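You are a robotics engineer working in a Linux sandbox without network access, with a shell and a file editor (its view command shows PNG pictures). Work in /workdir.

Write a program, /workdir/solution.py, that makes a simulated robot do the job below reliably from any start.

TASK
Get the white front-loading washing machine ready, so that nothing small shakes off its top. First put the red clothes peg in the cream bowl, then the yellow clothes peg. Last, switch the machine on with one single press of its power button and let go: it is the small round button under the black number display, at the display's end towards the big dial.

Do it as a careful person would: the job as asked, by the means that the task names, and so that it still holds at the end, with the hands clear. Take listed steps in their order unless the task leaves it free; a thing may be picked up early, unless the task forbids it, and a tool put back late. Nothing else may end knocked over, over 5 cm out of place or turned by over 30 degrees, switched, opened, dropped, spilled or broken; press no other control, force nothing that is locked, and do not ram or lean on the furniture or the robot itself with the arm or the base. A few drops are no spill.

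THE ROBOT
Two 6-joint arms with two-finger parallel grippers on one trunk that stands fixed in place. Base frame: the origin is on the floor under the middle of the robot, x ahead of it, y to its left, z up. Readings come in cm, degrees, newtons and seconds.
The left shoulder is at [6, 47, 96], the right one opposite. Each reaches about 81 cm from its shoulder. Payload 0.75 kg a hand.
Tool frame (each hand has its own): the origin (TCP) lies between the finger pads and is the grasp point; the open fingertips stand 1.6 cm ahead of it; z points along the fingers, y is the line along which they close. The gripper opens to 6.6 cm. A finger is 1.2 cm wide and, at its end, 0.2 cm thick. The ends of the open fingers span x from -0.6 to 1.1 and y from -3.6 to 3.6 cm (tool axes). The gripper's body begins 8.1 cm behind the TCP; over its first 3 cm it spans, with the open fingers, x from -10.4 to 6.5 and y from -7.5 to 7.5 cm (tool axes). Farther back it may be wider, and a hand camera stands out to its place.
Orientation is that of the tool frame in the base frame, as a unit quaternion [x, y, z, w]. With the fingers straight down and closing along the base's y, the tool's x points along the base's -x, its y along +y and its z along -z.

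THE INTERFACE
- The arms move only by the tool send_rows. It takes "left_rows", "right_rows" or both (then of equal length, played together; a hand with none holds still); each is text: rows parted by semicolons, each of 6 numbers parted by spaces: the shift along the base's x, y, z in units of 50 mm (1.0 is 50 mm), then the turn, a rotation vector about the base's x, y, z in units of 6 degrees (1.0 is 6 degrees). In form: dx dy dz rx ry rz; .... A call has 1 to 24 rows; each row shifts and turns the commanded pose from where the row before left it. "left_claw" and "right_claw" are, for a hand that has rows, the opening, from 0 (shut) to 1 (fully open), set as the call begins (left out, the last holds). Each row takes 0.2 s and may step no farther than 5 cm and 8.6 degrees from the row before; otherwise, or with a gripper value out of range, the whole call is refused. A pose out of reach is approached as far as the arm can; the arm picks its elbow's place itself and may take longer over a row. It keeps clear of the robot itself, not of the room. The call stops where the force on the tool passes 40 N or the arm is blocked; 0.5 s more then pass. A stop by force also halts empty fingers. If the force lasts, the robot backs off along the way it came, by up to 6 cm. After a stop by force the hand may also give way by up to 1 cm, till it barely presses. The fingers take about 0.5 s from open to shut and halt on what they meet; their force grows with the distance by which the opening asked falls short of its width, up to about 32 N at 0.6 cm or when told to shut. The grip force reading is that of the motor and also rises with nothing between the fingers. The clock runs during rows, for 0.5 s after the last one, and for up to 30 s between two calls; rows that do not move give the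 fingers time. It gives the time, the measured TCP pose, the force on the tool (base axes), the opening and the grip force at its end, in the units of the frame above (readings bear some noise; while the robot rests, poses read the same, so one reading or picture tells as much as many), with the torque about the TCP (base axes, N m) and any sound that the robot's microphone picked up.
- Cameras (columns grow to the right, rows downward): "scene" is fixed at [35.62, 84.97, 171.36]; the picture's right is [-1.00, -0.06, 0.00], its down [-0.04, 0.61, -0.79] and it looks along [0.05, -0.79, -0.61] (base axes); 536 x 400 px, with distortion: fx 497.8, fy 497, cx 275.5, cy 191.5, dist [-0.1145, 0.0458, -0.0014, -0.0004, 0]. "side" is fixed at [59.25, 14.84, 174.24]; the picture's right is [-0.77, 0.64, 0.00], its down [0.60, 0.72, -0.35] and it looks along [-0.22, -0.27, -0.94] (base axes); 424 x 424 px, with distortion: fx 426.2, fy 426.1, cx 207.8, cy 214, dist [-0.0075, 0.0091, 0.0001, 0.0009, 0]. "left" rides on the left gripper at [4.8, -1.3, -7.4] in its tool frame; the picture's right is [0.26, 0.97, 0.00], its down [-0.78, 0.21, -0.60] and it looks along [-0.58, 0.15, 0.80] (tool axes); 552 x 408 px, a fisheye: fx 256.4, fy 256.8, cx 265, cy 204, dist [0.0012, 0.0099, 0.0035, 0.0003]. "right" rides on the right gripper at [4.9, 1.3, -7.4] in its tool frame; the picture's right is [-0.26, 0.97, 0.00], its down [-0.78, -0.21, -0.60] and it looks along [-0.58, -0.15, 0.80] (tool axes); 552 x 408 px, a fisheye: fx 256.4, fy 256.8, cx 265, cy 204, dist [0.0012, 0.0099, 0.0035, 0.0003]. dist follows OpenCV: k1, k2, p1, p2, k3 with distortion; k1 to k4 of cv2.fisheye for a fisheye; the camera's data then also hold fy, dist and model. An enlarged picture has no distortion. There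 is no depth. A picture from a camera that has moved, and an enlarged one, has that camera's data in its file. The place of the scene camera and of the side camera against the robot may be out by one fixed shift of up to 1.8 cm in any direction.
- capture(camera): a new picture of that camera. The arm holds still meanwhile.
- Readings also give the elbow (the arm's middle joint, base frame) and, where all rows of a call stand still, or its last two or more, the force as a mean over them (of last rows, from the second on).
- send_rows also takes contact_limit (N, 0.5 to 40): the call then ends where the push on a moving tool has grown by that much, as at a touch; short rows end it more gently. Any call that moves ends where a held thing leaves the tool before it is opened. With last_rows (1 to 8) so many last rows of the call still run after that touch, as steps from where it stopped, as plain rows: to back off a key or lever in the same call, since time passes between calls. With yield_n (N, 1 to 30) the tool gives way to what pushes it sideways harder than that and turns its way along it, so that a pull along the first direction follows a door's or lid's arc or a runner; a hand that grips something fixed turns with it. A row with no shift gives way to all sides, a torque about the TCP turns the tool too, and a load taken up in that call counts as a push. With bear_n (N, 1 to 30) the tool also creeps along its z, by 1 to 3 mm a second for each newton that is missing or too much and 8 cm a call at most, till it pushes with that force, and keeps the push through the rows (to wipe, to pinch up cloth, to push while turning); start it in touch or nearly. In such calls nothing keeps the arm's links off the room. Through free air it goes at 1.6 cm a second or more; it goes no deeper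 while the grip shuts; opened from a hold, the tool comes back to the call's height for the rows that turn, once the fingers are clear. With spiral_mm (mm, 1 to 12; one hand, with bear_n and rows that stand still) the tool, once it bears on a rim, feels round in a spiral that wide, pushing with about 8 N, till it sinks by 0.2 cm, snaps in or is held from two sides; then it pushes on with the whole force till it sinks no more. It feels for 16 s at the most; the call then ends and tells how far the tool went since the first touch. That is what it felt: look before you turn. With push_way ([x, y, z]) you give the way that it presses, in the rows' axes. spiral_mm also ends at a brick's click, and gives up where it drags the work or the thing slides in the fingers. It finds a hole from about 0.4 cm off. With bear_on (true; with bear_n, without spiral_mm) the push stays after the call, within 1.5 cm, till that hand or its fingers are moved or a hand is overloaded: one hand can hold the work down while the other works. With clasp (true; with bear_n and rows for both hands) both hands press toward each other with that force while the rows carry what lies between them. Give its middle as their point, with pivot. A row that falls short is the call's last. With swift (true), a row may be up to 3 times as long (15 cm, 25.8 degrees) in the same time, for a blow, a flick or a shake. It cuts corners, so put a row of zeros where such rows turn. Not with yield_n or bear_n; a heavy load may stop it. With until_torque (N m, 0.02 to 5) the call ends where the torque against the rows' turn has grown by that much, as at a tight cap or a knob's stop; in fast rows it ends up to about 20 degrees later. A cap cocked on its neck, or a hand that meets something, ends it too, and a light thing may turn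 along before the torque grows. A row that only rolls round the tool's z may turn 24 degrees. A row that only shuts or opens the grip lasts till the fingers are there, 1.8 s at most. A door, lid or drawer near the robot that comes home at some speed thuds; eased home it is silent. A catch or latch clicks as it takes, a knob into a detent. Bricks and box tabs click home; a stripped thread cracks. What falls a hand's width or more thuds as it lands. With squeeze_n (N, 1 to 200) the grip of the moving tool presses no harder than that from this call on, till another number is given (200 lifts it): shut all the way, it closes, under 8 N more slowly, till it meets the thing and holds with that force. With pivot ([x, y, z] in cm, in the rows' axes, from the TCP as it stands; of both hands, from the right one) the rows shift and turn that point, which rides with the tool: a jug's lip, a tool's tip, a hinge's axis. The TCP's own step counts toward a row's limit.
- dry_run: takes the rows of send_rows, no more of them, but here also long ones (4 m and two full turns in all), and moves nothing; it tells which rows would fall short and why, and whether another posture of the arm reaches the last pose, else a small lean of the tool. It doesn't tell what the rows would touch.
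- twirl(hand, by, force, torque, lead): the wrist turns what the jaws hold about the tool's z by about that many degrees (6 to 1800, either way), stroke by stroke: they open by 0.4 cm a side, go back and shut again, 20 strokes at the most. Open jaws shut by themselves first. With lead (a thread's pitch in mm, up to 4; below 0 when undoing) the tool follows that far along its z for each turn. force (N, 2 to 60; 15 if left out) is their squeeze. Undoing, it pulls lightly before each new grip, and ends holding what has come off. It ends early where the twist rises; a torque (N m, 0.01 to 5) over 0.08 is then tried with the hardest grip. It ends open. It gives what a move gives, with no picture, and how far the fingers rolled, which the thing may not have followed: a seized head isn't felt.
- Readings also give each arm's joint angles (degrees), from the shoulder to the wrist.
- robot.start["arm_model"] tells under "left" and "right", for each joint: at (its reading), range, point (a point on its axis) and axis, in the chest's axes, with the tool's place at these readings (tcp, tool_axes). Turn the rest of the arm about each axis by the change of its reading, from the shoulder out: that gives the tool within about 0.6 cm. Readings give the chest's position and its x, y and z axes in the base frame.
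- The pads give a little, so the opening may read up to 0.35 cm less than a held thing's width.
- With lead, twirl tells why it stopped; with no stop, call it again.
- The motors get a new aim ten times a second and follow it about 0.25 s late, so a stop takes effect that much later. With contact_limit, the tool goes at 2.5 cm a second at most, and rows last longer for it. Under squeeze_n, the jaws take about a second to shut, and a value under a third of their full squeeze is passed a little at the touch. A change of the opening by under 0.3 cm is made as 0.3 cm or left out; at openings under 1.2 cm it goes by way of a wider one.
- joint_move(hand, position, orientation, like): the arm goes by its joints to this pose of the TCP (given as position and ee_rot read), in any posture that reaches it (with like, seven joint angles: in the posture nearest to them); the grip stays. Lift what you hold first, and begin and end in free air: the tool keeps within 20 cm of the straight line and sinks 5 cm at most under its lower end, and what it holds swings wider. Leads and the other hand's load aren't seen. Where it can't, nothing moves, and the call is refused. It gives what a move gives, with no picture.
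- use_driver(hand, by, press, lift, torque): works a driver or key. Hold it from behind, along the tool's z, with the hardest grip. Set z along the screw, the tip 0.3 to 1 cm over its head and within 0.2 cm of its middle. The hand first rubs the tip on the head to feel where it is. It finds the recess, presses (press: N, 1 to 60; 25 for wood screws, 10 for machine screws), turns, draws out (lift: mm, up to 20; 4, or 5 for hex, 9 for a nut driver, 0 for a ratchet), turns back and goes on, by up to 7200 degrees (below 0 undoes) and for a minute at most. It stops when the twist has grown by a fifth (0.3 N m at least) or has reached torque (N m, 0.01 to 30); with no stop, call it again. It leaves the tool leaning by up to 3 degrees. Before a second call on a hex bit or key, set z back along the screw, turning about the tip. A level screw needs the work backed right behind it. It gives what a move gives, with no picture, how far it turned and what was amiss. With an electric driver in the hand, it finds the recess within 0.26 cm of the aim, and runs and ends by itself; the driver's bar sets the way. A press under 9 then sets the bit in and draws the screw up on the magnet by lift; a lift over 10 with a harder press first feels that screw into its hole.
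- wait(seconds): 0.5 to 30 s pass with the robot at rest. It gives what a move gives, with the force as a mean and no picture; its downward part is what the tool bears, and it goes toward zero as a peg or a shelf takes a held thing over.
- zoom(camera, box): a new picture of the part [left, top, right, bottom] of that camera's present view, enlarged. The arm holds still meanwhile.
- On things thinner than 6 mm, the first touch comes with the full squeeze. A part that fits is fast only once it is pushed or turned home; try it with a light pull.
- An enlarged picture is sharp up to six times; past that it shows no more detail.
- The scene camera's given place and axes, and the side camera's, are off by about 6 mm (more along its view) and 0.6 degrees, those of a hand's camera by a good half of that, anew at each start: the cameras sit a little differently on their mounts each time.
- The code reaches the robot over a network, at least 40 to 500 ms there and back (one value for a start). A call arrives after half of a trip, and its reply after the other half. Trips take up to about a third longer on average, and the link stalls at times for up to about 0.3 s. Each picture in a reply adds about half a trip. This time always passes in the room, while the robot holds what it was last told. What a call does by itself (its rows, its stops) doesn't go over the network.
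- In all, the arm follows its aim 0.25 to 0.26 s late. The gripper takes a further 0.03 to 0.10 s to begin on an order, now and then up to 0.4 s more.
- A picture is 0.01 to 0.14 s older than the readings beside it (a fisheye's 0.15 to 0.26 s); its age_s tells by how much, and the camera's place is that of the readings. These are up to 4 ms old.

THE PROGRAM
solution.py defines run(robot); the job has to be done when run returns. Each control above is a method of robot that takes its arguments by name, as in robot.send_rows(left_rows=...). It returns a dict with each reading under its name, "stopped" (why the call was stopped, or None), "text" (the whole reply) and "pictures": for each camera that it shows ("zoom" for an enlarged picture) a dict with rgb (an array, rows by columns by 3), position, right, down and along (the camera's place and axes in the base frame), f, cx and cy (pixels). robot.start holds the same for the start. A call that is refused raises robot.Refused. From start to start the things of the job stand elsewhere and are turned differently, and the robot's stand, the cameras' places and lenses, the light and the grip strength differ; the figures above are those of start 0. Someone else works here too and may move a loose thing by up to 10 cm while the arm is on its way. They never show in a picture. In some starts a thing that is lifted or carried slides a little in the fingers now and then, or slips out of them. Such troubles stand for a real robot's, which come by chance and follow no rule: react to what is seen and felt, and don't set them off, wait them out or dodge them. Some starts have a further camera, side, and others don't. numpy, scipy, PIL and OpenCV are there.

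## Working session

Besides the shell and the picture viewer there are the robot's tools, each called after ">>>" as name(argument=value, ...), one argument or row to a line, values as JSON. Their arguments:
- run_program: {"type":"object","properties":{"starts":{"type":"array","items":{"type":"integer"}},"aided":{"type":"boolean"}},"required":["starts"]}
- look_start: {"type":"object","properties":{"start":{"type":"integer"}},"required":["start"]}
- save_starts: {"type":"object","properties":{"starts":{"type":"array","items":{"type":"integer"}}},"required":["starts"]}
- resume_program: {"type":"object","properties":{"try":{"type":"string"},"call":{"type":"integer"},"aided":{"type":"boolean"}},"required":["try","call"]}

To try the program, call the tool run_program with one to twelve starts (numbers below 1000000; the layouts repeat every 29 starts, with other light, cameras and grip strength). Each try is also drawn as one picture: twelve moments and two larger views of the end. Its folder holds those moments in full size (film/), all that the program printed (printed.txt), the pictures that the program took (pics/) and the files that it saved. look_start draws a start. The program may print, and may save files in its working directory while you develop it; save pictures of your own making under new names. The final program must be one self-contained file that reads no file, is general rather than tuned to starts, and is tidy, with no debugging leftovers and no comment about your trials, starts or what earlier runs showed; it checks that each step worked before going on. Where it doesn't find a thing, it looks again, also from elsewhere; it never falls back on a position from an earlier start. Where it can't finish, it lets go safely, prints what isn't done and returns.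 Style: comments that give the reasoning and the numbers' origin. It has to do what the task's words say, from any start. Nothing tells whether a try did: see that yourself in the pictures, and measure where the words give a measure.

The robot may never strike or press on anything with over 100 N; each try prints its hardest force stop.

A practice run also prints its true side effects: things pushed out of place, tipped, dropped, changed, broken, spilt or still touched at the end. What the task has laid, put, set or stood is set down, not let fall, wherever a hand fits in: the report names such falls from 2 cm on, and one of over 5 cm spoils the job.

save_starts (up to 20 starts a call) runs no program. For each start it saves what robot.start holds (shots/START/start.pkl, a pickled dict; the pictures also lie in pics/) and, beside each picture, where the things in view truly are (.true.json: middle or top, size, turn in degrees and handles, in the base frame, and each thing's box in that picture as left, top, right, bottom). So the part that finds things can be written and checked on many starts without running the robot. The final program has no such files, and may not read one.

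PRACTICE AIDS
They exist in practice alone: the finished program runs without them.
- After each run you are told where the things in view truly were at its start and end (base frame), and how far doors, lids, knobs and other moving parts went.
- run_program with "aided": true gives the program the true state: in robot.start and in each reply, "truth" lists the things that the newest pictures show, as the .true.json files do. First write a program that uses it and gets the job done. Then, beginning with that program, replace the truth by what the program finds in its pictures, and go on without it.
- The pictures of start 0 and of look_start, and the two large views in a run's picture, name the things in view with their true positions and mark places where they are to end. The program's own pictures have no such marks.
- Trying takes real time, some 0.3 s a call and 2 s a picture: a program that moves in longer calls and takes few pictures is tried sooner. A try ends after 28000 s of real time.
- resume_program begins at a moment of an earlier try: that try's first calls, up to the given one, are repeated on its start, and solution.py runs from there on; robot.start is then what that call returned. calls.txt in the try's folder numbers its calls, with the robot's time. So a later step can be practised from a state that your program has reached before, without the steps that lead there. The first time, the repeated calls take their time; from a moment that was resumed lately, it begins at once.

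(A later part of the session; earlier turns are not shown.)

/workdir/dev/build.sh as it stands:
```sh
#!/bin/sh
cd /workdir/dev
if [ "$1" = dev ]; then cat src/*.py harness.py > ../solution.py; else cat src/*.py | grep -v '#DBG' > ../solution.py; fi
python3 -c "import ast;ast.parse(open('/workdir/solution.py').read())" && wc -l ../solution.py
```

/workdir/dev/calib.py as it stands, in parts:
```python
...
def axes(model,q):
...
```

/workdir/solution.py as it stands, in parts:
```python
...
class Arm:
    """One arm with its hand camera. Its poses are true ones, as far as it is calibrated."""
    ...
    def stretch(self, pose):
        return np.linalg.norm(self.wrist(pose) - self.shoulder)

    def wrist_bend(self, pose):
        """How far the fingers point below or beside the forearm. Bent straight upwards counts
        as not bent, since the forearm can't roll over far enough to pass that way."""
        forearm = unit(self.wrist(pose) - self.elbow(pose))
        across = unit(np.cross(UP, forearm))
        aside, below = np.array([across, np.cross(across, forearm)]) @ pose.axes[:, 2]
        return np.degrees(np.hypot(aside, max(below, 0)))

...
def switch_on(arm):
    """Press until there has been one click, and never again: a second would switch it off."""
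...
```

>>> run_program(
  starts=[110,111,112,113,114,115,116,117,118,119,120,121],
)

```text
start 110: the program ran to its end; ended at 166 s after 112 calls; force stops 0; side effects: none; picture: runs/035_start110/film.png
truly, at the start (base frame, cm): clothes peg middle [48.8, -26.8, 85.5], turned 166.0 degrees; crumb bowl middle [73.3, -25.3, 88.2], turned -100.0 degrees; clothes peg middle [58.6, -10.2, 85.5], turned 39.0 degrees; washing machine power button middle [39.2, -1.0, 76.0], slid to -0.0 (shut 0.0, open 0.2); clothes peg jaw middle [48.4, -27.6, 85.5], turned to -0.0 degrees (shut 0.0, open 14.0); right laundry drawer middle [50.8, -39.5, 129.6], slid to 0.0 (shut 0.0, open 21.8); washing machine start button middle [31.7, -8.4, 76.0], slid to -0.0 (shut 0.0, open 0.2); clothes peg jaw middle [58.2, -9.5, 85.5], turned to -0.0 degrees (shut 0.0, open 14.0); washing machine program dial middle [49.5, 10.6, 77.6], turned to 0.0 degrees (shut 0.0, open 315.0)
truly, at the end (base frame, cm): clothes peg middle [73.0, -25.2, 85.9], turned -151.0 degrees; crumb bowl middle [73.3, -25.3, 88.2], turned -100.0 degrees; clothes peg middle [73.0, -26.2, 87.0], turned 11.0 degrees; washing machine power button middle [39.2, -1.0, 76.0], slid to -0.0 (shut 0.0, open 0.2); washing machine start button middle [31.7, -8.4, 76.0], slid to -0.0 (shut 0.0, open 0.2); washing machine program dial middle [49.5, 10.6, 77.6], turned to 0.0 degrees (shut 0.0, open 315.0); right laundry drawer middle [50.8, -39.5, 129.6], slid to 0.0 (shut 0.0, open 21.8); clothes peg jaw middle [73.0, -25.3, 87.0], turned to -0.0 degrees (shut 0.0, open 14.0); clothes peg jaw middle [73.2, -25.9, 85.9], turned to -0.0 degrees (shut 0.0, open 14.0)
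truly, parts that move: washing machine power button slides from 0 (shut) to 2 (open) mm: -0 at the start, -0 to 1.5 on the way, -0 at the end; clothes peg jaw turns from 0 (shut) to 14 (open) degrees: -0 at the start, -0 to -0 on the way, -0 at the end; right laundry drawer slides from 0 (shut) to 218 (open) mm: 0 at the start, 0 to 0 on the way, 0 at the end; washing machine start button slides from 0 (shut) to 2 (open) mm: -0 at the start, -0 to -0 on the way, -0 at the end; clothes peg jaw turns from 0 (shut) to 14 (open) degrees: -0 at the start, -0 to -0 on the way, -0 at the end; washing machine program dial turns from 0 (shut) to 315 (open) degrees: 0 at the start, 0 to 0 on the way, 0 at the end; clothes peg jaw turns from 0 (shut) to 14 (open) degrees: -0 at the start, -0 to -0 on the way, -0 at the end; clothes peg jaw turns from 0 (shut) to 14 (open) degrees: -0 at the start, -0 to -0 on the way, -0 at the end
Both pegs are in the bowl, and the machine is on.

start 111: the program ran to its end; ended at 166 s after 109 calls; force stops 0; side effects: clothes peg was let fall 3 cm into its place; picture: runs/035_start111/film.png
truly, at the start (base frame, cm): clothes peg middle [52.9, -27.0, 85.5], turned 13.0 degrees; crumb bowl middle [76.0, -20.0, 88.2], turned -155.0 degrees; clothes peg middle [60.7, -10.9, 85.5], turned -1.0 degrees; washing machine power button middle [42.7, -4.5, 76.0], slid to -0.0 (shut 0.0, open 0.2); clothes peg jaw middle [52.9, -26.1, 85.5], turned to -0.0 degrees (shut 0.0, open 14.0); washing machine start button middle [35.3, -11.9, 76.0], slid to -0.0 (shut 0.0, open 0.2); clothes peg jaw middle [60.9, -10.1, 85.5], turned to -0.0 degrees (shut 0.0, open 14.0); right laundry drawer middle [54.4, -43.1, 129.6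], slid to 0.0 (shut 0.0, open 21.8); washing machine program dial middle [53.1, 7.0, 77.6], turned to 0.0 degrees (shut 0.0, open 315.0)
truly, at the end (base frame, cm): clothes peg middle [76.3, -20.9, 85.9], turned 21.0 degrees; crumb bowl middle [76.0, -20.0, 88.2], turned -155.0 degrees; clothes peg middle [75.4, -19.5, 86.6], turned 40.0 degrees; washing machine power button middle [42.7, -4.5, 76.0], slid to -0.0 (shut 0.0, open 0.2); washing machine start button middle [35.3, -11.9, 76.0], slid to -0.0 (shut 0.0, open 0.2); washing machine program dial middle [53.1, 7.0, 77.6], turned to 0.0 degrees (shut 0.0, open 315.0); right laundry drawer middle [54.4, -43.1, 129.6], slid to 0.0 (shut 0.0, open 21.8); clothes peg jaw middle [75.0, -18.9, 86.2], turned to -0.0 degrees (shut 0.0, open 14.0); clothes peg jaw middle [76.7, -21.5, 86.3], turned to -0.0 degrees (shut 0.0, open 14.0)
truly, parts that move: washing machine power button slides from 0 (shut) to 2 (open) mm: -0 at the start, -0 to 1.2 on the way, -0 at the end; clothes peg jaw turns from 0 (shut) to 14 (open) degrees: -0 at the start, -0 to -0 on the way, -0 at the end; washing machine start button slides from 0 (shut) to 2 (open) mm: -0 at the start, -0 to -0 on the way, -0 at the end; clothes peg jaw turns from 0 (shut) to 14 (open) degrees: -0 at the start, -0 to -0 on the way, -0 at the end; right laundry drawer slides from 0 (shut) to 218 (open) mm: 0 at the start, 0 to 0 on the way, 0 at the end; washing machine program dial turns from 0 (shut) to 315 (open) degrees: 0 at the start, 0 to 0 on the way, 0 at the end; washing machine soap drawer slides from 0 (shut) to 200 (open) mm: 0 at the start, 0 to 0 on the way, 0 at the end; clothes peg jaw turns from 0 (shut) to 14 (open) degrees: -0 at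 the start, -0 to -0 on the way, -0 at the end
Both pegs are in the bowl, and the machine is on.

start 112: the program ran to its end; ended at 165 s after 107 calls; force stops 0; side effects: none; picture: runs/035_start112/film.png
truly, at the start (base frame, cm): clothes peg middle [46.9, -10.2, 85.5], turned 46.0 degrees; crumb bowl middle [64.0, -2.7, 88.2], turned -16.0 degrees; clothes peg middle [52.3, 8.0, 85.5], turned 169.0 degrees; washing machine power button middle [42.7, 2.6, 76.0], slid to -0.0 (shut 0.0, open 0.2); clothes peg jaw middle [46.4, -9.6, 85.5], turned to -0.0 degrees (shut 0.0, open 14.0); washing machine start button middle [35.3, -4.9, 76.0], slid to -0.0 (shut 0.0, open 0.2); clothes peg jaw middle [52.0, 7.2, 85.5], turned to -0.0 degrees (shut 0.0, open 14.0); right laundry drawer middle [54.4, -36.0, 129.6], slid to 0.0 (shut 0.0, open 21.8); washing machine program dial middle [53.1, 14.1, 77.6], turned to 0.0 degrees (shut 0.0, open 315.0)
truly, at the end (base frame, cm): clothes peg middle [64.2, -3.2, 86.0], turned 25.0 degrees; crumb bowl middle [64.0, -2.8, 88.2], turned -16.0 degrees; clothes peg middle [63.4, -2.1, 86.9], turned -145.0 degrees; washing machine power button middle [42.7, 2.6, 76.0], slid to -0.0 (shut 0.0, open 0.2); washing machine start button middle [35.3, -4.9, 76.0], slid to -0.0 (shut 0.0, open 0.2); right laundry drawer middle [54.4, -36.0, 129.6], slid to 0.0 (shut 0.0, open 21.8); washing machine program dial middle [53.1, 14.1, 77.6], turned to 0.0 degrees (shut 0.0, open 315.0); clothes peg jaw middle [63.8, -2.9, 87.0], turned to -0.0 degrees (shut 0.0, open 14.0); clothes peg jaw middle [64.0, -2.4, 85.9], turned to -0.0 degrees (shut 0.0, open 14.0); washing powder box middle [67.6, 21.5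, 97.5], turned -135.0 degrees
truly, parts that move: washing machine power button slides from 0 (shut) to 2 (open) mm: -0 at the start, -0 to 1.1 on the way, -0 at the end; clothes peg jaw turns from 0 (shut) to 14 (open) degrees: -0 at the start, -0 to -0 on the way, -0 at the end; washing machine start button slides from 0 (shut) to 2 (open) mm: -0 at the start, -0 to -0 on the way, -0 at the end; clothes peg jaw turns from 0 (shut) to 14 (open) degrees: -0 at the start, -0 to -0 on the way, -0 at the end; right laundry drawer slides from 0 (shut) to 218 (open) mm: 0 at the start, 0 to 0 on the way, 0 at the end; washing machine program dial turns from 0 (shut) to 315 (open) degrees: 0 at the start, 0 to 0 on the way, 0 at the end; washing machine soap drawer slides from 0 (shut) to 200 (open) mm: 0 at the start, 0 to 0 on the way, 0 at the end; clothes peg jaw turns from 0 (shut) to 14 (open) degrees: -0 at the start, -0 to -0 on the way, -0 at the end
Both pegs are in the bowl, and the machine is on.

start 113: the program ran to its end; ended at 164 s after 110 calls; force stops 0; side effects: clothes peg was let fall 2 cm into its place; picture: runs/035_start113/film.png
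truly, at the start (base frame, cm): clothes peg middle [47.5, -24.0, 85.5], turned 150.0 degrees; crumb bowl middle [72.1, -22.1, 88.2], turned -111.0 degrees; clothes peg middle [59.2, -4.1, 85.5], turned 176.0 degrees; washing machine power button middle [39.2, -1.0, 76.0], slid to -0.0 (shut 0.0, open 0.2); clothes peg jaw middle [47.0, -24.6, 85.5], turned to -0.0 degrees (shut 0.0, open 14.0); washing machine start button middle [31.7, -8.4, 76.0], slid to -0.0 (shut 0.0, open 0.2); right laundry drawer middle [50.8, -39.5, 129.6], slid to 0.0 (shut 0.0, open 21.8); washing machine program dial middle [49.5, 10.6, 77.6], turned to 0.0 degrees (shut 0.0, open 315.0); clothes peg jaw middle [59.0, -4.9, 85.5], turned to -0.0 degrees (shut 0.0, open 14.0)
truly, at the end (base frame, cm): clothes peg middle [71.8, -22.0, 85.9], turned -157.0 degrees; crumb bowl middle [72.1, -22.1, 88.2], turned -111.0 degrees; clothes peg middle [71.8, -20.6, 85.9], turned -164.0 degrees; washing machine power button middle [39.2, -1.0, 76.0], slid to -0.0 (shut 0.0, open 0.2); washing machine start button middle [31.7, -8.4, 76.0], slid to -0.0 (shut 0.0, open 0.2); washing machine program dial middle [49.5, 10.6, 77.6], turned to 0.0 degrees (shut 0.0, open 315.0); right laundry drawer middle [50.8, -39.5, 129.6], slid to 0.0 (shut 0.0, open 21.8); clothes peg jaw middle [72.0, -22.8, 85.9], turned to -0.0 degrees (shut 0.0, open 14.0); clothes peg jaw middle [71.7, -21.1, 86.6], turned to -0.0 degrees (shut 0.0, open 14.0)
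truly, parts that move: washing machine power button slides from 0 (shut) to 2 (open) mm: -0 at the start, -0 to 2 on the way, -0 at the end; clothes peg jaw turns from 0 (shut) to 14 (open) degrees: -0 at the start, -0 to -0 on the way, -0 at the end; washing machine start button slides from 0 (shut) to 2 (open) mm: -0 at the start, -0 to -0 on the way, -0 at the end; right laundry drawer slides from 0 (shut) to 218 (open) mm: 0 at the start, 0 to 0 on the way, 0 at the end; washing machine program dial turns from 0 (shut) to 315 (open) degrees: 0 at the start, 0 to 0 on the way, 0 at the end; clothes peg jaw turns from 0 (shut) to 14 (open) degrees: -0 at the start, -0 to -0 on the way, -0 at the end; clothes peg jaw turns from 0 (shut) to 14 (open) degrees: -0 at the start, -0 to -0 on the way, -0 at the end; clothes peg jaw turns from 0 (shut) to 14 (open) degrees: -0 at the start, -0 to -0 on the way, -0 at the end
Both pegs are in the bowl, and the machine is on.

start 114: the program ran to its end; ended at 190 s after 104 calls; force stops 0; side effects: none; picture: runs/035_start114/film.png
truly, at the start (base frame, cm): clothes peg middle [48.1, -29.4, 85.5], turned 15.0 degrees; crumb bowl middle [67.7, -19.6, 88.2], turned 102.0 degrees; clothes peg middle [52.2, -14.9, 85.5], turned -175.0 degrees; washing machine power button middle [39.2, -8.0, 76.0], slid to -0.0 (shut 0.0, open 0.2); right laundry drawer middle [50.8, -46.6, 129.6], slid to 0.0 (shut 0.0, open 21.8); clothes peg jaw middle [48.0, -28.6, 85.5], turned to -0.0 degrees (shut 0.0, open 14.0); washing machine program dial middle [49.5, 3.5, 77.6], turned to 0.0 degrees (shut 0.0, open 315.0); washing machine start button middle [31.7, -15.5, 76.0], slid to -0.0 (shut 0.0, open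 0.2); clothes peg jaw middle [52.2, -15.7, 85.5], turned to -0.0 degrees (shut 0.0, open 14.0); washing powder box middle [67.2, 3.5, 97.5], turned -135.0 degrees
truly, at the end (base frame, cm): clothes peg middle [68.0, -20.0, 85.9], turned 24.0 degrees; crumb bowl middle [67.7, -19.6, 88.2], turned 103.0 degrees; clothes peg middle [67.6, -19.2, 86.9], turned -155.0 degrees; washing machine power button middle [39.2, -8.0, 76.0], slid to -0.0 (shut 0.0, open 0.2); washing machine start button middle [31.7, -15.5, 76.0], slid to -0.0 (shut 0.0, open 0.2); clothes peg jaw middle [67.9, -20.0, 87.0], turned to -0.0 degrees (shut 0.0, open 14.0); clothes peg jaw middle [67.8, -19.2, 85.9], turned to -0.0 degrees (shut 0.0, open 14.0); washing machine program dial middle [49.5, 3.5, 77.6], turned to 0.0 degrees (shut 0.0, open 315.0); right laundry drawer middle [50.8, -46.6, 129.6], slid to 0.0 (shut 0.0, open 21.8); washing powder box middle [67.2, 3.5, 97.5], turned -135.0 degrees
truly, parts that move: washing machine power button slides from 0 (shut) to 2 (open) mm: -0 at the start, -0 to 1.9 on the way, -0 at the end; right laundry drawer slides from 0 (shut) to 218 (open) mm: 0 at the start, 0 to 0 on the way, 0 at the end; clothes peg jaw turns from 0 (shut) to 14 (open) degrees: -0 at the start, -0 to -0 on the way, -0 at the end; washing machine program dial turns from 0 (shut) to 315 (open) degrees: 0 at the start, 0 to 0 on the way, 0 at the end; washing machine start button slides from 0 (shut) to 2 (open) mm: -0 at the start, -0 to -0 on the way, -0 at the end; clothes peg jaw turns from 0 (shut) to 14 (open) degrees: -0 at the start, -0 to -0 on the way, -0 at the end; washing machine soap drawer slides from 0 (shut) to 200 (open) mm: 0 at the start, 0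 to 0 on the way, 0 at the end; clothes peg jaw turns from 0 (shut) to 14 (open) degrees: -0 at the start, -0 to -0 on the way, -0 at the end
Both pegs are in the bowl, and the machine is on.

start 115: the program ran to its end; ended at 166 s after 105 calls; force stops 0; side effects: none; picture: runs/035_start115/film.png
truly, at the start (base frame, cm): clothes peg middle [39.2, -16.7, 85.5], turned 62.0 degrees; crumb bowl middle [56.8, -9.1, 88.2], turned -57.0 degrees; clothes peg middle [43.0, -6.0, 85.5], turned -150.0 degrees; washing machine power button middle [39.2, -1.0, 76.0], slid to -0.0 (shut 0.0, open 0.2); clothes peg jaw middle [38.6, -16.2, 85.5], turned to -0.0 degrees (shut 0.0, open 14.0); clothes peg jaw middle [43.3, -6.8, 85.5], turned to -0.0 degrees (shut 0.0, open 14.0); washing machine start button middle [31.7, -8.4, 76.0], slid to -0.0 (shut 0.0, open 0.2); right laundry drawer middle [50.8, -39.5, 129.6], slid to 0.0 (shut 0.0, open 21.8); washing machine program dial middle [49.5, 10.6, 77.6], turned to 0.0 degrees (shut 0.0, open 315.0); washing powder box middle [64.0, 18.0, 97.5], turned -135.0 degrees
truly, at the end (base frame, cm): clothes peg middle [57.1, -9.9, 85.9], turned 33.0 degrees; crumb bowl middle [56.8, -9.1, 88.2], turned -57.0 degrees; clothes peg middle [56.3, -8.2, 85.7], turned -151.0 degrees; washing machine power button middle [39.2, -1.0, 76.0], slid to -0.0 (shut 0.0, open 0.2); clothes peg jaw middle [56.3, -8.6, 86.5], turned to -0.0 degrees (shut 0.0, open 14.0); clothes peg jaw middle [56.8, -9.2, 85.9], turned to -0.0 degrees (shut 0.0, open 14.0); washing machine start button middle [31.7, -8.4, 76.0], slid to -0.0 (shut 0.0, open 0.2); washing machine program dial middle [49.5, 10.6, 77.6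], turned to 0.0 degrees (shut 0.0, open 315.0); right laundry drawer middle [50.8, -39.5, 129.6], slid to 0.0 (shut 0.0, open 21.8); washing powder box middle [64.0, 18.0, 97.5], turned -135.0 degrees
truly, parts that move: washing machine power button slides from 0 (shut) to 2 (open) mm: -0 at the start, -0 to 1.4 on the way, -0 at the end; clothes peg jaw turns from 0 (shut) to 14 (open) degrees: -0 at the start, -0 to -0 on the way, -0 at the end; clothes peg jaw turns from 0 (shut) to 14 (open) degrees: -0 at the start, -0 to -0 on the way, -0 at the end; washing machine start button slides from 0 (shut) to 2 (open) mm: -0 at the start, -0 to -0 on the way, -0 at the end; right laundry drawer slides from 0 (shut) to 218 (open) mm: 0 at the start, 0 to 0 on the way, 0 at the end; washing machine program dial turns from 0 (shut) to 315 (open) degrees: 0 at the start, 0 to 0 on the way, 0 at the end; washing machine soap drawer slides from 0 (shut) to 200 (open) mm: 0 at the start, 0 to 0 on the way, 0 at the end; clothes peg jaw turns from 0 (shut) to 14 (open) degrees: -0 at the start, -0 to -0 on the way, -0 at the end
Both pegs are in the bowl, and the machine is on.

start 116: the program ran to its end; ended at 155 s after 105 calls; force stops 0; side effects: none; picture: runs/035_start116/film.png
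truly, at the start (base frame, cm): clothes peg middle [51.2, -25.0, 85.5], turned 23.0 degrees; crumb bowl middle [66.3, -9.3, 88.2], turned 51.0 degrees; clothes peg middle [51.8, -5.5, 85.5], turned 17.0 degrees; washing machine power button middle [42.7, -4.5, 76.0], slid to -0.0 (shut 0.0, open 0.2); clothes peg jaw middle [51.0, -24.2, 85.5], turned to -0.0 degrees (shut 0.0, open 14.0); right laundry drawer middle [54.4, -43.1, 129.6], slid to 0.0 (shut 0.0, open 21.8); clothes peg jaw middle [51.6, -4.7, 85.5], turned to -0.0 degrees (shut 0.0, open 14.0); washing machine start button middle [35.3, -11.9, 76.0], slid to -0.0 (shut 0.0, open 0.2); washing machine program dial middle [53.1, 7.0, 77.6], turned to 0.0 degrees (shut 0.0, open 315.0); washing powder box middle [69.1, 12.9, 97.5], turned -135.0 degrees
truly, at the end (base frame, cm): clothes peg middle [66.5, -9.9, 85.9], turned 29.0 degrees; crumb bowl middle [66.3, -9.3, 88.2], turned 51.0 degrees; clothes peg middle [65.9, -8.3, 86.6], turned 25.0 degrees; washing machine power button middle [42.7, -4.5, 76.0], slid to -0.0 (shut 0.0, open 0.2); washing machine start button middle [35.3, -11.9, 76.0], slid to -0.0 (shut 0.0, open 0.2); clothes peg jaw middle [66.2, -9.1, 85.9], turned to -0.0 degrees (shut 0.0, open 14.0); clothes peg jaw middle [66.1, -8.3, 85.8], turned to -0.0 degrees (shut 0.0, open 14.0); washing machine program dial middle [53.1, 7.0, 77.6], turned to 0.0 degrees (shut 0.0, open 315.0); right laundry drawer middle [54.4, -43.1, 129.6], slid to 0.0 (shut 0.0, open 21.8)
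truly, parts that move: washing machine power button slides from 0 (shut) to 2 (open) mm: -0 at the start, -0 to 1.1 on the way, -0 at the end; clothes peg jaw turns from 0 (shut) to 14 (open) degrees: -0 at the start, -0 to -0 on the way, -0 at the end; right laundry drawer slides from 0 (shut) to 218 (open) mm: 0 at the start, 0 to 0 on the way, 0 at the end; clothes peg jaw turns from 0 (shut) to 14 (open) degrees: -0 at the start, -0 to -0 on the way, -0 at the end; washing machine start button slides from 0 (shut) to 2 (open) mm: -0 at the start, -0 to -0 on the way, -0 at the end; washing machine program dial turns from 0 (shut) to 315 (open) degrees: 0 at the start, 0 to 0 on the way, 0 at the end; washing machine soap drawer slides from 0 (shut) to 200 (open) mm: 0 at the start, 0 to 0 on the way, 0 at the end; clothes peg jaw turns from 0 (shut) to 14 (open) degrees: -0 at the start, -0 to -0 on the way, -0 at the end
Both pegs are in the bowl, and the machine is on.

start 117: the program ran to its end; ended at 547 s after 314 calls; force stops 0; side effects: clothes peg was let fall 3 cm into its place; clothes peg was let fall 4 cm into its place; picture: runs/035_start117/film.png
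truly, at the start (base frame, cm): clothes peg middle [58.6, -29.4, 85.5], turned 135.0 degrees; crumb bowl middle [79.6, -29.3, 88.2], turned -51.0 degrees; clothes peg middle [66.5, -16.8, 85.5], turned 42.0 degrees; washing machine power button middle [42.7, -4.5, 76.0], slid to -0.0 (shut 0.0, open 0.2); washing machine start button middle [35.3, -11.9, 76.0], slid to -0.0 (shut 0.0, open 0.2); clothes peg jaw middle [57.9, -29.8, 85.5], turned to -0.0 degrees (shut 0.0, open 14.0); right laundry drawer middle [54.4, -43.1, 129.6], slid to 0.0 (shut 0.0, open 21.8); washing machine program dial middle [53.1, 7.0, 77.6], turned to 0.0 degrees (shut 0.0, open 315.0); clothes peg jaw middle [66.1, -16.1, 85.5], turned to -0.0 degrees (shut 0.0, open 14.0)
truly, at the end (base frame, cm): clothes peg middle [79.6, -29.1, 85.9], turned 12.0 degrees; crumb bowl middle [79.6, -29.3, 88.2], turned -51.0 degrees; clothes peg middle [79.8, -30.2, 85.6], turned 8.0 degrees; washing machine power button middle [42.7, -4.5, 76.0], slid to -0.0 (shut 0.0, open 0.2); washing machine start button middle [35.3, -11.9, 76.0], slid to -0.0 (shut 0.0, open 0.2); right laundry drawer middle [54.4, -43.1, 129.6], slid to 0.0 (shut 0.0, open 21.8); clothes peg jaw middle [79.6, -28.3, 85.9], turned to -0.0 degrees (shut 0.0, open 14.0); clothes peg jaw middle [80.0, -30.1, 86.4], turned to -0.0 degrees (shut 0.0, open 14.0); washing machine program dial middle [53.1, 7.0, 77.6], turned to 0.0 degrees (shut 0.0, open 315.0)
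truly, parts that move: washing machine power button slides from 0 (shut) to 2 (open) mm: -0 at the start, -0 to -0 on the way, -0 at the end; washing machine start button slides from 0 (shut) to 2 (open) mm: -0 at the start, -0 to -0 on the way, -0 at the end; clothes peg jaw turns from 0 (shut) to 14 (open) degrees: -0 at the start, -0 to -0 on the way, -0 at the end; right laundry drawer slides from 0 (shut) to 218 (open) mm: 0 at the start, 0 to 0 on the way, 0 at the end; washing machine program dial turns from 0 (shut) to 315 (open) degrees: 0 at the start, 0 to 0 on the way, 0 at the end; clothes peg jaw turns from 0 (shut) to 14 (open) degrees: -0 at the start, -0 to -0 on the way, -0 at the end; clothes peg jaw turns from 0 (shut) to 14 (open) degrees: -0 at the start, -0 to -0 on the way, -0 at the end; clothes peg jaw turns from 0 (shut) to 14 (open) degrees: -0 at the start, -0 to -0 on the way, -0 at the end
Trying again, since there is no free way for the right hand.
Trying again, since the yellow peg does not show in the bowl.
Trying again, since the yellow peg was not found.
Trying again, since the yellow peg was not found.
Trying again, since the yellow peg was not found.
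Trying again, since the yellow peg was not found.
Trying again, since the yellow peg was not found.
Trying again, since the yellow peg was not found.
Stopped, since the yellow peg was not found. Not done: the yellow peg is not in the bowl; the machine is not on.

start 118: the program ran to its end; ended at 250 s after 146 calls; force stops 0; side effects: none; picture: runs/035_start118/film.png
truly, at the start (base frame, cm): clothes peg middle [52.8, -27.8, 85.5], turned -47.0 degrees; crumb bowl middle [72.1, -15.0, 88.2], turned -68.0 degrees; clothes peg middle [61.6, -6.1, 85.5], turned -150.0 degrees; washing machine power button middle [39.2, -1.0, 76.0], slid to -0.0 (shut 0.0, open 0.2); clothes peg jaw middle [53.5, -27.4, 85.5], turned to -0.0 degrees (shut 0.0, open 14.0); washing machine start button middle [31.7, -8.4, 76.0], slid to -0.0 (shut 0.0, open 0.2); right laundry drawer middle [50.8, -39.5, 129.6], slid to 0.0 (shut 0.0, open 21.8); washing machine program dial middle [49.5, 10.6, 77.6], turned to 0.0 degrees (shut 0.0, open 315.0); clothes peg jaw middle [61.9, -6.9, 85.5], turned to -0.0 degrees (shut 0.0, open 14.0)
truly, at the end (base frame, cm): clothes peg middle [72.4, -15.1, 85.9], turned 32.0 degrees; crumb bowl middle [72.1, -15.0, 88.2], turned -68.0 degrees; clothes peg middle [72.7, -14.2, 87.0], turned -159.0 degrees; washing machine power button middle [39.2, -1.0, 76.0], slid to -0.0 (shut 0.0, open 0.2); washing machine start button middle [31.7, -8.4, 76.0], slid to -0.0 (shut 0.0, open 0.2); washing machine program dial middle [49.5, 10.6, 77.6], turned to 0.0 degrees (shut 0.0, open 315.0); right laundry drawer middle [50.8, -39.5, 129.6], slid to 0.0 (shut 0.0, open 21.8); clothes peg jaw middle [72.1, -14.3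, 85.9], turned to -0.0 degrees (shut 0.0, open 14.0); clothes peg jaw middle [72.8, -15.0, 86.9], turned to -0.0 degrees (shut 0.0, open 14.0)
truly, parts that move: washing machine power button slides from 0 (shut) to 2 (open) mm: -0 at the start, -0 to 1.6 on the way, -0 at the end; clothes peg jaw turns from 0 (shut) to 14 (open) degrees: -0 at the start, -0 to -0 on the way, -0 at the end; washing machine start button slides from 0 (shut) to 2 (open) mm: -0 at the start, -0 to -0 on the way, -0 at the end; right laundry drawer slides from 0 (shut) to 218 (open) mm: 0 at the start, 0 to 0 on the way, 0 at the end; washing machine program dial turns from 0 (shut) to 315 (open) degrees: 0 at the start, 0 to 0 on the way, 0 at the end; clothes peg jaw turns from 0 (shut) to 14 (open) degrees: -0 at the start, -0 to -0 on the way, -0 at the end; washing machine soap drawer slides from 0 (shut) to 200 (open) mm: 0 at the start, 0 to 0 on the way, 0 at the end; clothes peg jaw turns from 0 (shut) to 14 (open) degrees: -0 at the start, -0 to -0 on the way, -0 at the end
Both pegs are in the bowl, and the machine is on.

start 119: the program ran to its end; ended at 223 s after 143 calls; force stops 0; side effects: clothes peg was let fall 2 cm into its place; picture: runs/035_start119/film.png
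truly, at the start (base frame, cm): clothes peg middle [51.6, -24.2, 85.5], turned 2.0 degrees; crumb bowl middle [75.2, -21.9, 88.2], turned -13.0 degrees; clothes peg middle [57.8, -8.6, 85.5], turned 152.0 degrees; washing machine power button middle [39.2, -1.0, 76.0], slid to -0.0 (shut 0.0, open 0.2); clothes peg jaw middle [51.7, -23.4, 85.5], turned to -0.0 degrees (shut 0.0, open 14.0); washing machine start button middle [31.7, -8.4, 76.0], slid to -0.0 (shut 0.0, open 0.2); right laundry drawer middle [50.8, -39.5, 129.6], slid to 0.0 (shut 0.0, open 21.8); clothes peg jaw middle [57.3, -9.3, 85.5], turned to -0.0 degrees (shut 0.0, open 14.0); washing machine program dial middle [49.5, 10.6, 77.6], turned to 0.0 degrees (shut 0.0, open 315.0)
truly, at the end (base frame, cm): clothes peg middle [75.5, -22.2, 85.9], turned 30.0 degrees; crumb bowl middle [75.2, -21.9, 88.2], turned -13.0 degrees; clothes peg middle [76.3, -21.6, 87.0], turned 22.0 degrees; washing machine power button middle [39.2, -1.0, 76.0], slid to -0.0 (shut 0.0, open 0.2); washing machine start button middle [31.7, -8.4, 76.0], slid to -0.0 (shut 0.0, open 0.2); washing machine program dial middle [49.5, 10.6, 77.6], turned to 0.0 degrees (shut 0.0, open 315.0); right laundry drawer middle [50.8, -39.5, 129.6], slid to 0.0 (shut 0.0, open 21.8); clothes peg jaw middle [75.2, -21.4, 85.9], turned to -0.0 degrees (shut 0.0, open 14.0); clothes peg jaw middle [76.2, -20.8, 87.0], turned to -0.0 degrees (shut 0.0, open 14.0)
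truly, parts that move: washing machine power button slides from 0 (shut) to 2 (open) mm: -0 at the start, -0 to 1.5 on the way, -0 at the end; clothes peg jaw turns from 0 (shut) to 14 (open) degrees: -0 at the start, -0 to -0 on the way, -0 at the end; washing machine start button slides from 0 (shut) to 2 (open) mm: -0 at the start, -0 to -0 on the way, -0 at the end; right laundry drawer slides from 0 (shut) to 218 (open) mm: 0 at the start, 0 to 0 on the way, 0 at the end; clothes peg jaw turns from 0 (shut) to 14 (open) degrees: -0 at the start, -0 to -0 on the way, -0 at the end; washing machine program dial turns from 0 (shut) to 315 (open) degrees: 0 at the start, 0 to 0 on the way, 0 at the end; washing machine soap drawer slides from 0 (shut) to 200 (open) mm: 0 at the start, 0 to 0 on the way, 0 at the end; clothes peg jaw turns from 0 (shut) to 14 (open) degrees: -0 at the start, -0 to -0 on the way, -0 at the end
Both pegs are in the bowl, and the machine is on.

start 120: the program ran to its end; ended at 155 s after 89 calls; force stops 0; side effects: none; picture: runs/035_start120/film.png
truly, at the start (base frame, cm): clothes peg middle [50.8, -22.6, 85.5], turned 38.0 degrees; crumb bowl middle [62.9, -10.5, 88.2], turned 139.0 degrees; clothes peg middle [56.0, -2.5, 85.5], turned 50.0 degrees; washing machine power button middle [35.6, -4.5, 76.0], slid to -0.0 (shut 0.0, open 0.2); clothes peg jaw middle [50.5, -21.9, 85.5], turned to -0.0 degrees (shut 0.0, open 14.0); washing machine start button middle [28.2, -11.9, 76.0], slid to -0.0 (shut 0.0, open 0.2); right laundry drawer middle [47.3, -43.1, 129.6], slid to 0.0 (shut 0.0, open 21.8); washing machine program dial middle [46.0, 7.0, 77.6], turned to 0.0 degrees (shut 0.0, open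 315.0); clothes peg jaw middle [55.5, -1.9, 85.5], turned to -0.0 degrees (shut 0.0, open 14.0); washing powder box middle [68.9, 12.4, 97.5], turned -135.0 degrees
truly, at the end (base frame, cm): clothes peg middle [58.8, -13.2, 85.6], turned 47.0 degrees; crumb bowl middle [58.1, -12.4, 88.2], turned 140.0 degrees; clothes peg middle [58.0, -12.4, 85.9], turned 40.0 degrees; washing machine power button middle [35.6, -4.5, 76.0], slid to -0.0 (shut 0.0, open 0.2); washing machine start button middle [28.2, -11.9, 76.0], slid to -0.0 (shut 0.0, open 0.2); washing machine program dial middle [46.0, 7.0, 77.6], turned to 0.0 degrees (shut 0.0, open 315.0); clothes peg jaw middle [57.6, -11.6, 85.9], turned to -0.0 degrees (shut 0.0, open 14.0); clothes peg jaw middle [58.9, -13.0, 86.4], turned to -0.0 degrees (shut 0.0, open 14.0); right laundry drawer middle [47.3, -43.1, 129.6], slid to 0.0 (shut 0.0, open 21.8); washing machine soap drawer middle [65.2, 13.3, 77.0], slid to 0.0 (shut 0.0, open 20.0); washing machine door middle [46.1, 6.0, 44.2], turned to 0.0 degrees (shut 0.0, open 130.0); washing powder box middle [68.9, 12.4, 97.5], turned -135.0 degrees
truly, parts that move: washing machine power button slides from 0 (shut) to 2 (open) mm: -0 at the start, -0 to -0 on the way, -0 at the end; clothes peg jaw turns from 0 (shut) to 14 (open) degrees: -0 at the start, -0 to -0 on the way, -0 at the end; washing machine start button slides from 0 (shut) to 2 (open) mm: -0 at the start, -0 to -0 on the way, -0 at the end; right laundry drawer slides from 0 (shut) to 218 (open) mm: 0 at the start, 0 to 0 on the way, 0 at the end; washing machine program dial turns from 0 (shut) to 315 (open) degrees: 0 at the start, 0 to 0 on the way, 0 at the end; clothes peg jaw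 turns from 0 (shut) to 14 (open) degrees: -0 at the start, -0 to -0 on the way, -0 at the end; washing machine soap drawer slides from 0 (shut) to 200 (open) mm: 0 at the start, 0 to 0 on the way, 0 at the end; clothes peg jaw turns from 0 (shut) to 14 (open) degrees: -0 at the start, -0 to -0 on the way, -0 at the end
The press ended early, since the left arm was stopped (out of reach).
Stopped, since the left arm was stopped (out of reach). Not done: the machine is not on.

start 121: the program ran to its end; ended at 200 s after 109 calls; force stops 0; side effects: clothes peg was let fall 2 cm into its place; picture: runs/035_start121/film.png
truly, at the start (base frame, cm): clothes peg middle [52.1, -29.0, 85.5], turned -136.0 degrees; crumb bowl middle [72.5, -21.2, 88.2], turned -128.0 degrees; clothes peg middle [66.8, -9.4, 85.5], turned -164.0 degrees; washing machine power button middle [42.7, -4.5, 76.0], slid to -0.0 (shut 0.0, open 0.2); clothes peg jaw middle [52.5, -29.7, 85.5], turned to -0.0 degrees (shut 0.0, open 14.0); right laundry drawer middle [54.4, -43.1, 129.6], slid to 0.0 (shut 0.0, open 21.8); washing machine start button middle [35.3, -11.9, 76.0], slid to -0.0 (shut 0.0, open 0.2); washing machine program dial middle [53.1, 7.0, 77.6], turned to 0.0 degrees (shut 0.0, open 315.0)
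truly, at the end (base frame, cm): clothes peg middle [72.4, -21.0, 85.9], turned -156.0 degrees; crumb bowl middle [72.5, -21.2, 88.2], turned -128.0 degrees; clothes peg middle [73.1, -22.3, 86.8], turned -150.0 degrees; washing machine power button middle [42.7, -4.5, 76.0], slid to -0.0 (shut 0.0, open 0.2); washing machine start button middle [35.3, -11.9, 76.0], slid to -0.0 (shut 0.0, open 0.2); clothes peg jaw middle [72.6, -21.9, 85.9], turned to -0.0 degrees (shut 0.0, open 14.0); washing machine program dial middle [53.1, 7.0, 77.6], turned to 0.0 degrees (shut 0.0, open 315.0); clothes peg jaw middle [73.3, -22.8, 86.1], turned to -0.0 degrees (shut 0.0, open 14.0); right laundry drawer middle [54.4, -43.1, 129.6], slid to 0.0 (shut 0.0, open 21.8)
truly, parts that move: washing machine power button slides from 0 (shut) to 2 (open) mm: -0 at the start, -0 to 1.1 on the way, -0 at the end; clothes peg jaw turns from 0 (shut) to 14 (open) degrees: -0 at the start, -0 to -0 on the way, -0 at the end; right laundry drawer slides from 0 (shut) to 218 (open) mm: 0 at the start, 0 to 0 on the way, 0 at the end; washing machine start button slides from 0 (shut) to 2 (open) mm: -0 at the start, -0 to -0 on the way, -0 at the end; washing machine program dial turns from 0 (shut) to 315 (open) degrees: 0 at the start, 0 to 0 on the way, 0 at the end; clothes peg jaw turns from 0 (shut) to 14 (open) degrees: -0 at the start, -0 to -0 on the way, -0 at the end; clothes peg jaw turns from 0 (shut) to 14 (open) degrees: -0 at the start, -0 to -0 on the way, -0 at the end; washing machine soap drawer slides from 0 (shut) to 200 (open) mm: 0 at the start, 0 to 0 on the way, 0 at the end
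Both pegs are in the bowl, and the machine is on.
```

```bash
cd /workdir/runs; ls 035_start117/pics | sed -n 1,200p | grep png | tr '\n' ' ' | cut -c1-1500; echo; cut -c1-220 035_start120/calls.txt | tail -22
```

```text
000_left.png 000_right.png 000_scene.png 000_side.png 004_right.png 005_zoom.png 007_right.png 008_zoom.png 009_zoom.png 012_right.png 013_zoom.png 014_zoom.png 016_right.png 017_zoom.png 018_zoom.png 021_right.png 022_zoom.png 023_zoom.png 024_scene.png 026_right.png 029_right.png 031_right.png 033_right.png 036_right.png 038_zoom.png 039_zoom.png 042_right.png 043_zoom.png 045_right.png 046_zoom.png 063_right.png 066_right.png 085_right.png 086_zoom.png 089_right.png 090_zoom.png 108_right.png 111_right.png 119_right.png 122_right.png 123_zoom.png 125_right.png 126_zoom.png 142_right.png 145_right.png 154_right.png 156_right.png 158_right.png 162_right.png 164_right.png 166_right.png 169_right.png 171_right.png 173_right.png 175_right.png 177_right.png 180_right.png 182_right.png 184_right.png 187_right.png 189_right.png 191_right.png 193_right.png 196_right.png 198_right.png 200_right.png 202_right.png 204_right.png 207_right.png 209_right.png 211_right.png 213_right.png 215_right.png 218_right.png 220_right.png 222_right.png 224_right.png 226_right.png 229_right.png 231_right.png 233_right.png 235_right.png 237_right.png 239_right.png 242_right.png 244_right.png 246_right.png 248_right.png 250_right.png 253_right.png 255_right.png 257_right.png 259_right.png 261_right.png 263_right.png 266_right.png 268_right.png 270_right.png 272_right.png 274_right.png 

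68 115.9 s send_rows
69 116.2 s capture
70 119.6 s send_rows
71 119.9 s capture
72 122.8 s send_rows
73 125.4 s send_rows
74 127.0 s send_rows
75 129.1 s send_rows
76 132.1 s send_rows
77 133.9 s send_rows
78 134.3 s capture
79 138.1 s send_rows
80 141.4 s send_rows
81 141.7 s capture
82 144.3 s send_rows
83 144.7 s capture
84 146.9 s send_rows
85 147.3 s capture
86 149.5 s send_rows
87 149.9 s capture
88 153.3 s send_rows
89 154.4 s send_rows
```

View /workdir/runs/035_start120/film.png

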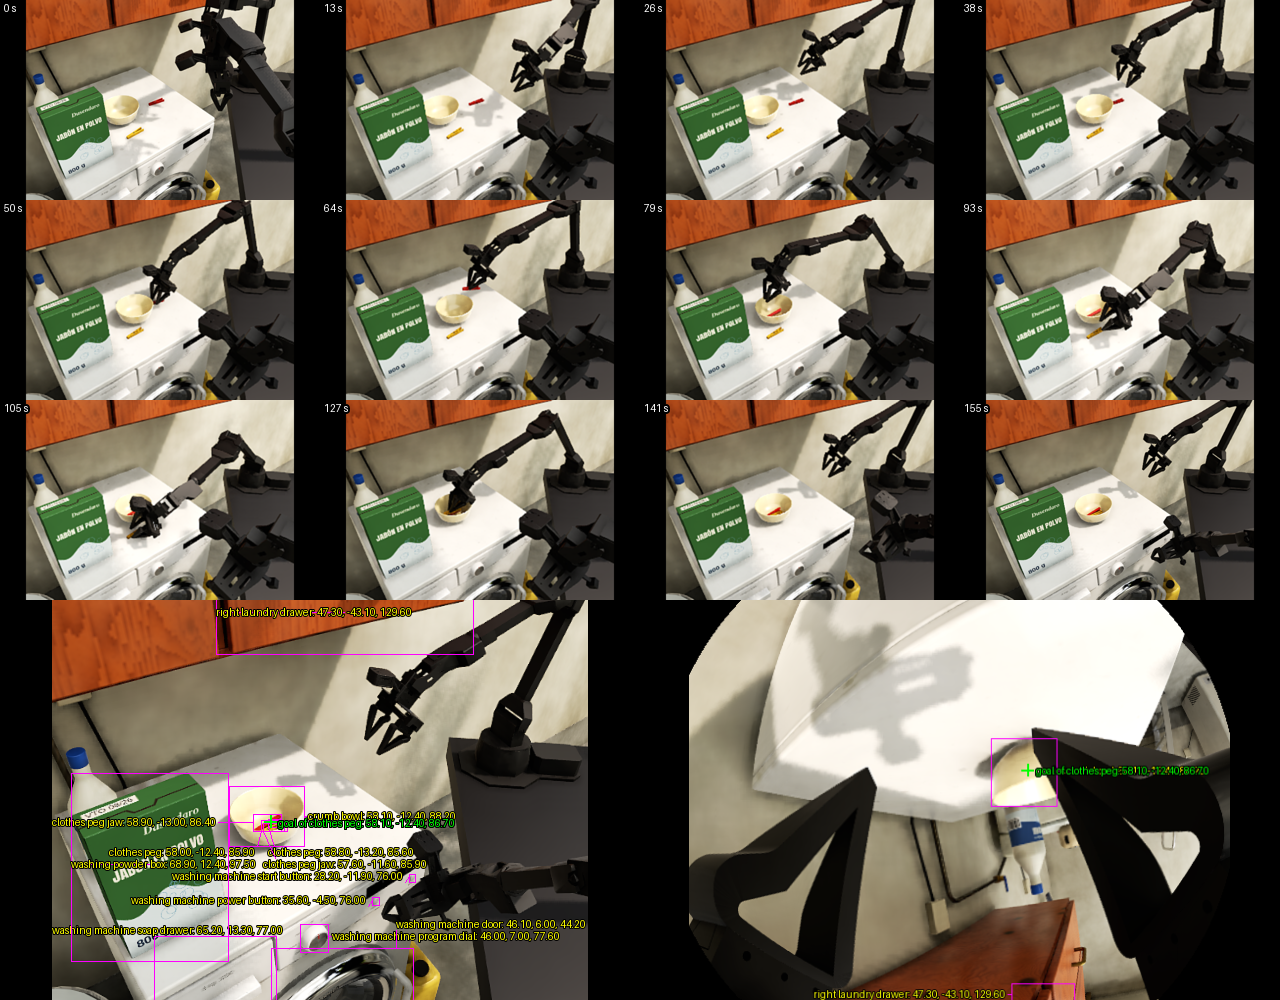

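```bash
cd /workdir; cp solution.py /tmp/final1.py; ls runs | grep -E "start(4|33|62)$"; dev/build.sh dev; cat >> solution.py <<'E'

# HOOK: only the button
def _run0(robot):
    left=Arm(robot,'left')
    s0=Arm._send
    def s1(self,poses,gap=None,**o):
        try: return s0(self,poses,gap,**o)
        except Trouble:
            print('AIM',poses[-1].position,poses[-1].axes[:,2],'stretch',self.stretch(poses[-1]),'bend',self.wrist_bend(poses[-1]),'off',self.offsets)
            print(self.reply['text'][:900]); raise
    Arm._send=s1
    switch_on(left)
E
python3 - <<'E'
from PIL import Image
ims=[Image.open(f'/workdir/runs/035_start117/pics/{n}_right.png') for n in (119,145,154,156,158,162)]
W,H=ims[0].size
m=Image.new('RGB',(3*W,2*H))
for i,im in enumerate(ims): m.paste(im,((i%3)*W,(i//3)*H))
m.save('/tmp/a.png')
E
```

```text
005_start4
008_start4
010_start4
016_start4
020_start4
022_start33
026_start4
1490 ../solution.py
```

>>> resume_program(
  try="035_start120",
  call=79,
)

```text
start 120: the program ran to its end; ended at 138 s after 0 calls; force stops 0; side effects: none; picture: runs/036_start120/film.png
truly, at the start (base frame, cm): clothes peg middle [50.8, -22.6, 85.5], turned 38.0 degrees; crumb bowl middle [62.9, -10.5, 88.2], turned 139.0 degrees; clothes peg middle [56.0, -2.5, 85.5], turned 50.0 degrees; washing machine power button middle [35.6, -4.5, 76.0], slid to -0.0 (shut 0.0, open 0.2); clothes peg jaw middle [50.5, -21.9, 85.5], turned to -0.0 degrees (shut 0.0, open 14.0); washing machine start button middle [28.2, -11.9, 76.0], slid to -0.0 (shut 0.0, open 0.2); right laundry drawer middle [47.3, -43.1, 129.6], slid to 0.0 (shut 0.0, open 21.8); washing machine program dial middle [46.0, 7.0, 77.6], turned to 0.0 degrees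 (shut 0.0, open 315.0); clothes peg jaw middle [55.5, -1.9, 85.5], turned to -0.0 degrees (shut 0.0, open 14.0); washing powder box middle [68.9, 12.4, 97.5], turned -135.0 degrees
truly, at the end (base frame, cm): clothes peg middle [58.8, -13.2, 85.6], turned 47.0 degrees; crumb bowl middle [58.1, -12.4, 88.2], turned 140.0 degrees; clothes peg middle [58.0, -12.4, 85.9], turned 40.0 degrees; washing machine power button middle [35.6, -4.5, 76.0], slid to -0.0 (shut 0.0, open 0.2); clothes peg jaw middle [58.9, -13.0, 86.4], turned to -0.0 degrees (shut 0.0, open 14.0); clothes peg jaw middle [57.6, -11.6, 85.9], turned to -0.0 degrees (shut 0.0, open 14.0); washing machine start button middle [28.2, -11.9, 76.0], slid to -0.0 (shut 0.0, open 0.2); right laundry drawer middle [47.3, -43.1, 129.6], slid to 0.0 (shut 0.0, open 21.8); washing machine program dial middle [46.0, 7.0, 77.6], turned to 0.0 degrees (shut 0.0, open 315.0)
truly, parts that move: washing machine power button slides from 0 (shut) to 2 (open) mm: -0 at the start, -0 to -0 on the way, -0 at the end; clothes peg jaw turns from 0 (shut) to 14 (open) degrees: -0 at the start, -0 to -0 on the way, -0 at the end; washing machine start button slides from 0 (shut) to 2 (open) mm: -0 at the start, -0 to -0 on the way, -0 at the end; right laundry drawer slides from 0 (shut) to 218 (open) mm: 0 at the start, 0 to 0 on the way, 0 at the end; washing machine program dial turns from 0 (shut) to 315 (open) degrees: 0 at the start, 0 to 0 on the way, 0 at the end; clothes peg jaw turns from 0 (shut) to 14 (open) degrees: -0 at the start, -0 to -0 on the way, -0 at the end; washing machine soap drawer slides from 0 (shut) to 200 (open) mm: 0 at the start, 0 to 0 on the way, 0 at the end; clothes peg jaw turns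 from 0 (shut) to 14 (open) degrees: -0 at the start, -0 to -0 on the way, -0 at the end
Traceback (most recent call last):
  File "solution.py", line 1486, in run
    try: _run0(spy)
         ~~~~~^^^^^
  File "solution.py", line 1494, in _run0
    left=Arm(robot,'left')
  File "solution.py", line 295, in __init__
    self.mount = camera_shift(View(robot.start["pictures"][side]), self.reading, self.gap)
                                   ~~~~~~~~~~~~~~~~~~~~~~~^^^^^^
KeyError: 'left'

calls 0 views 0
```

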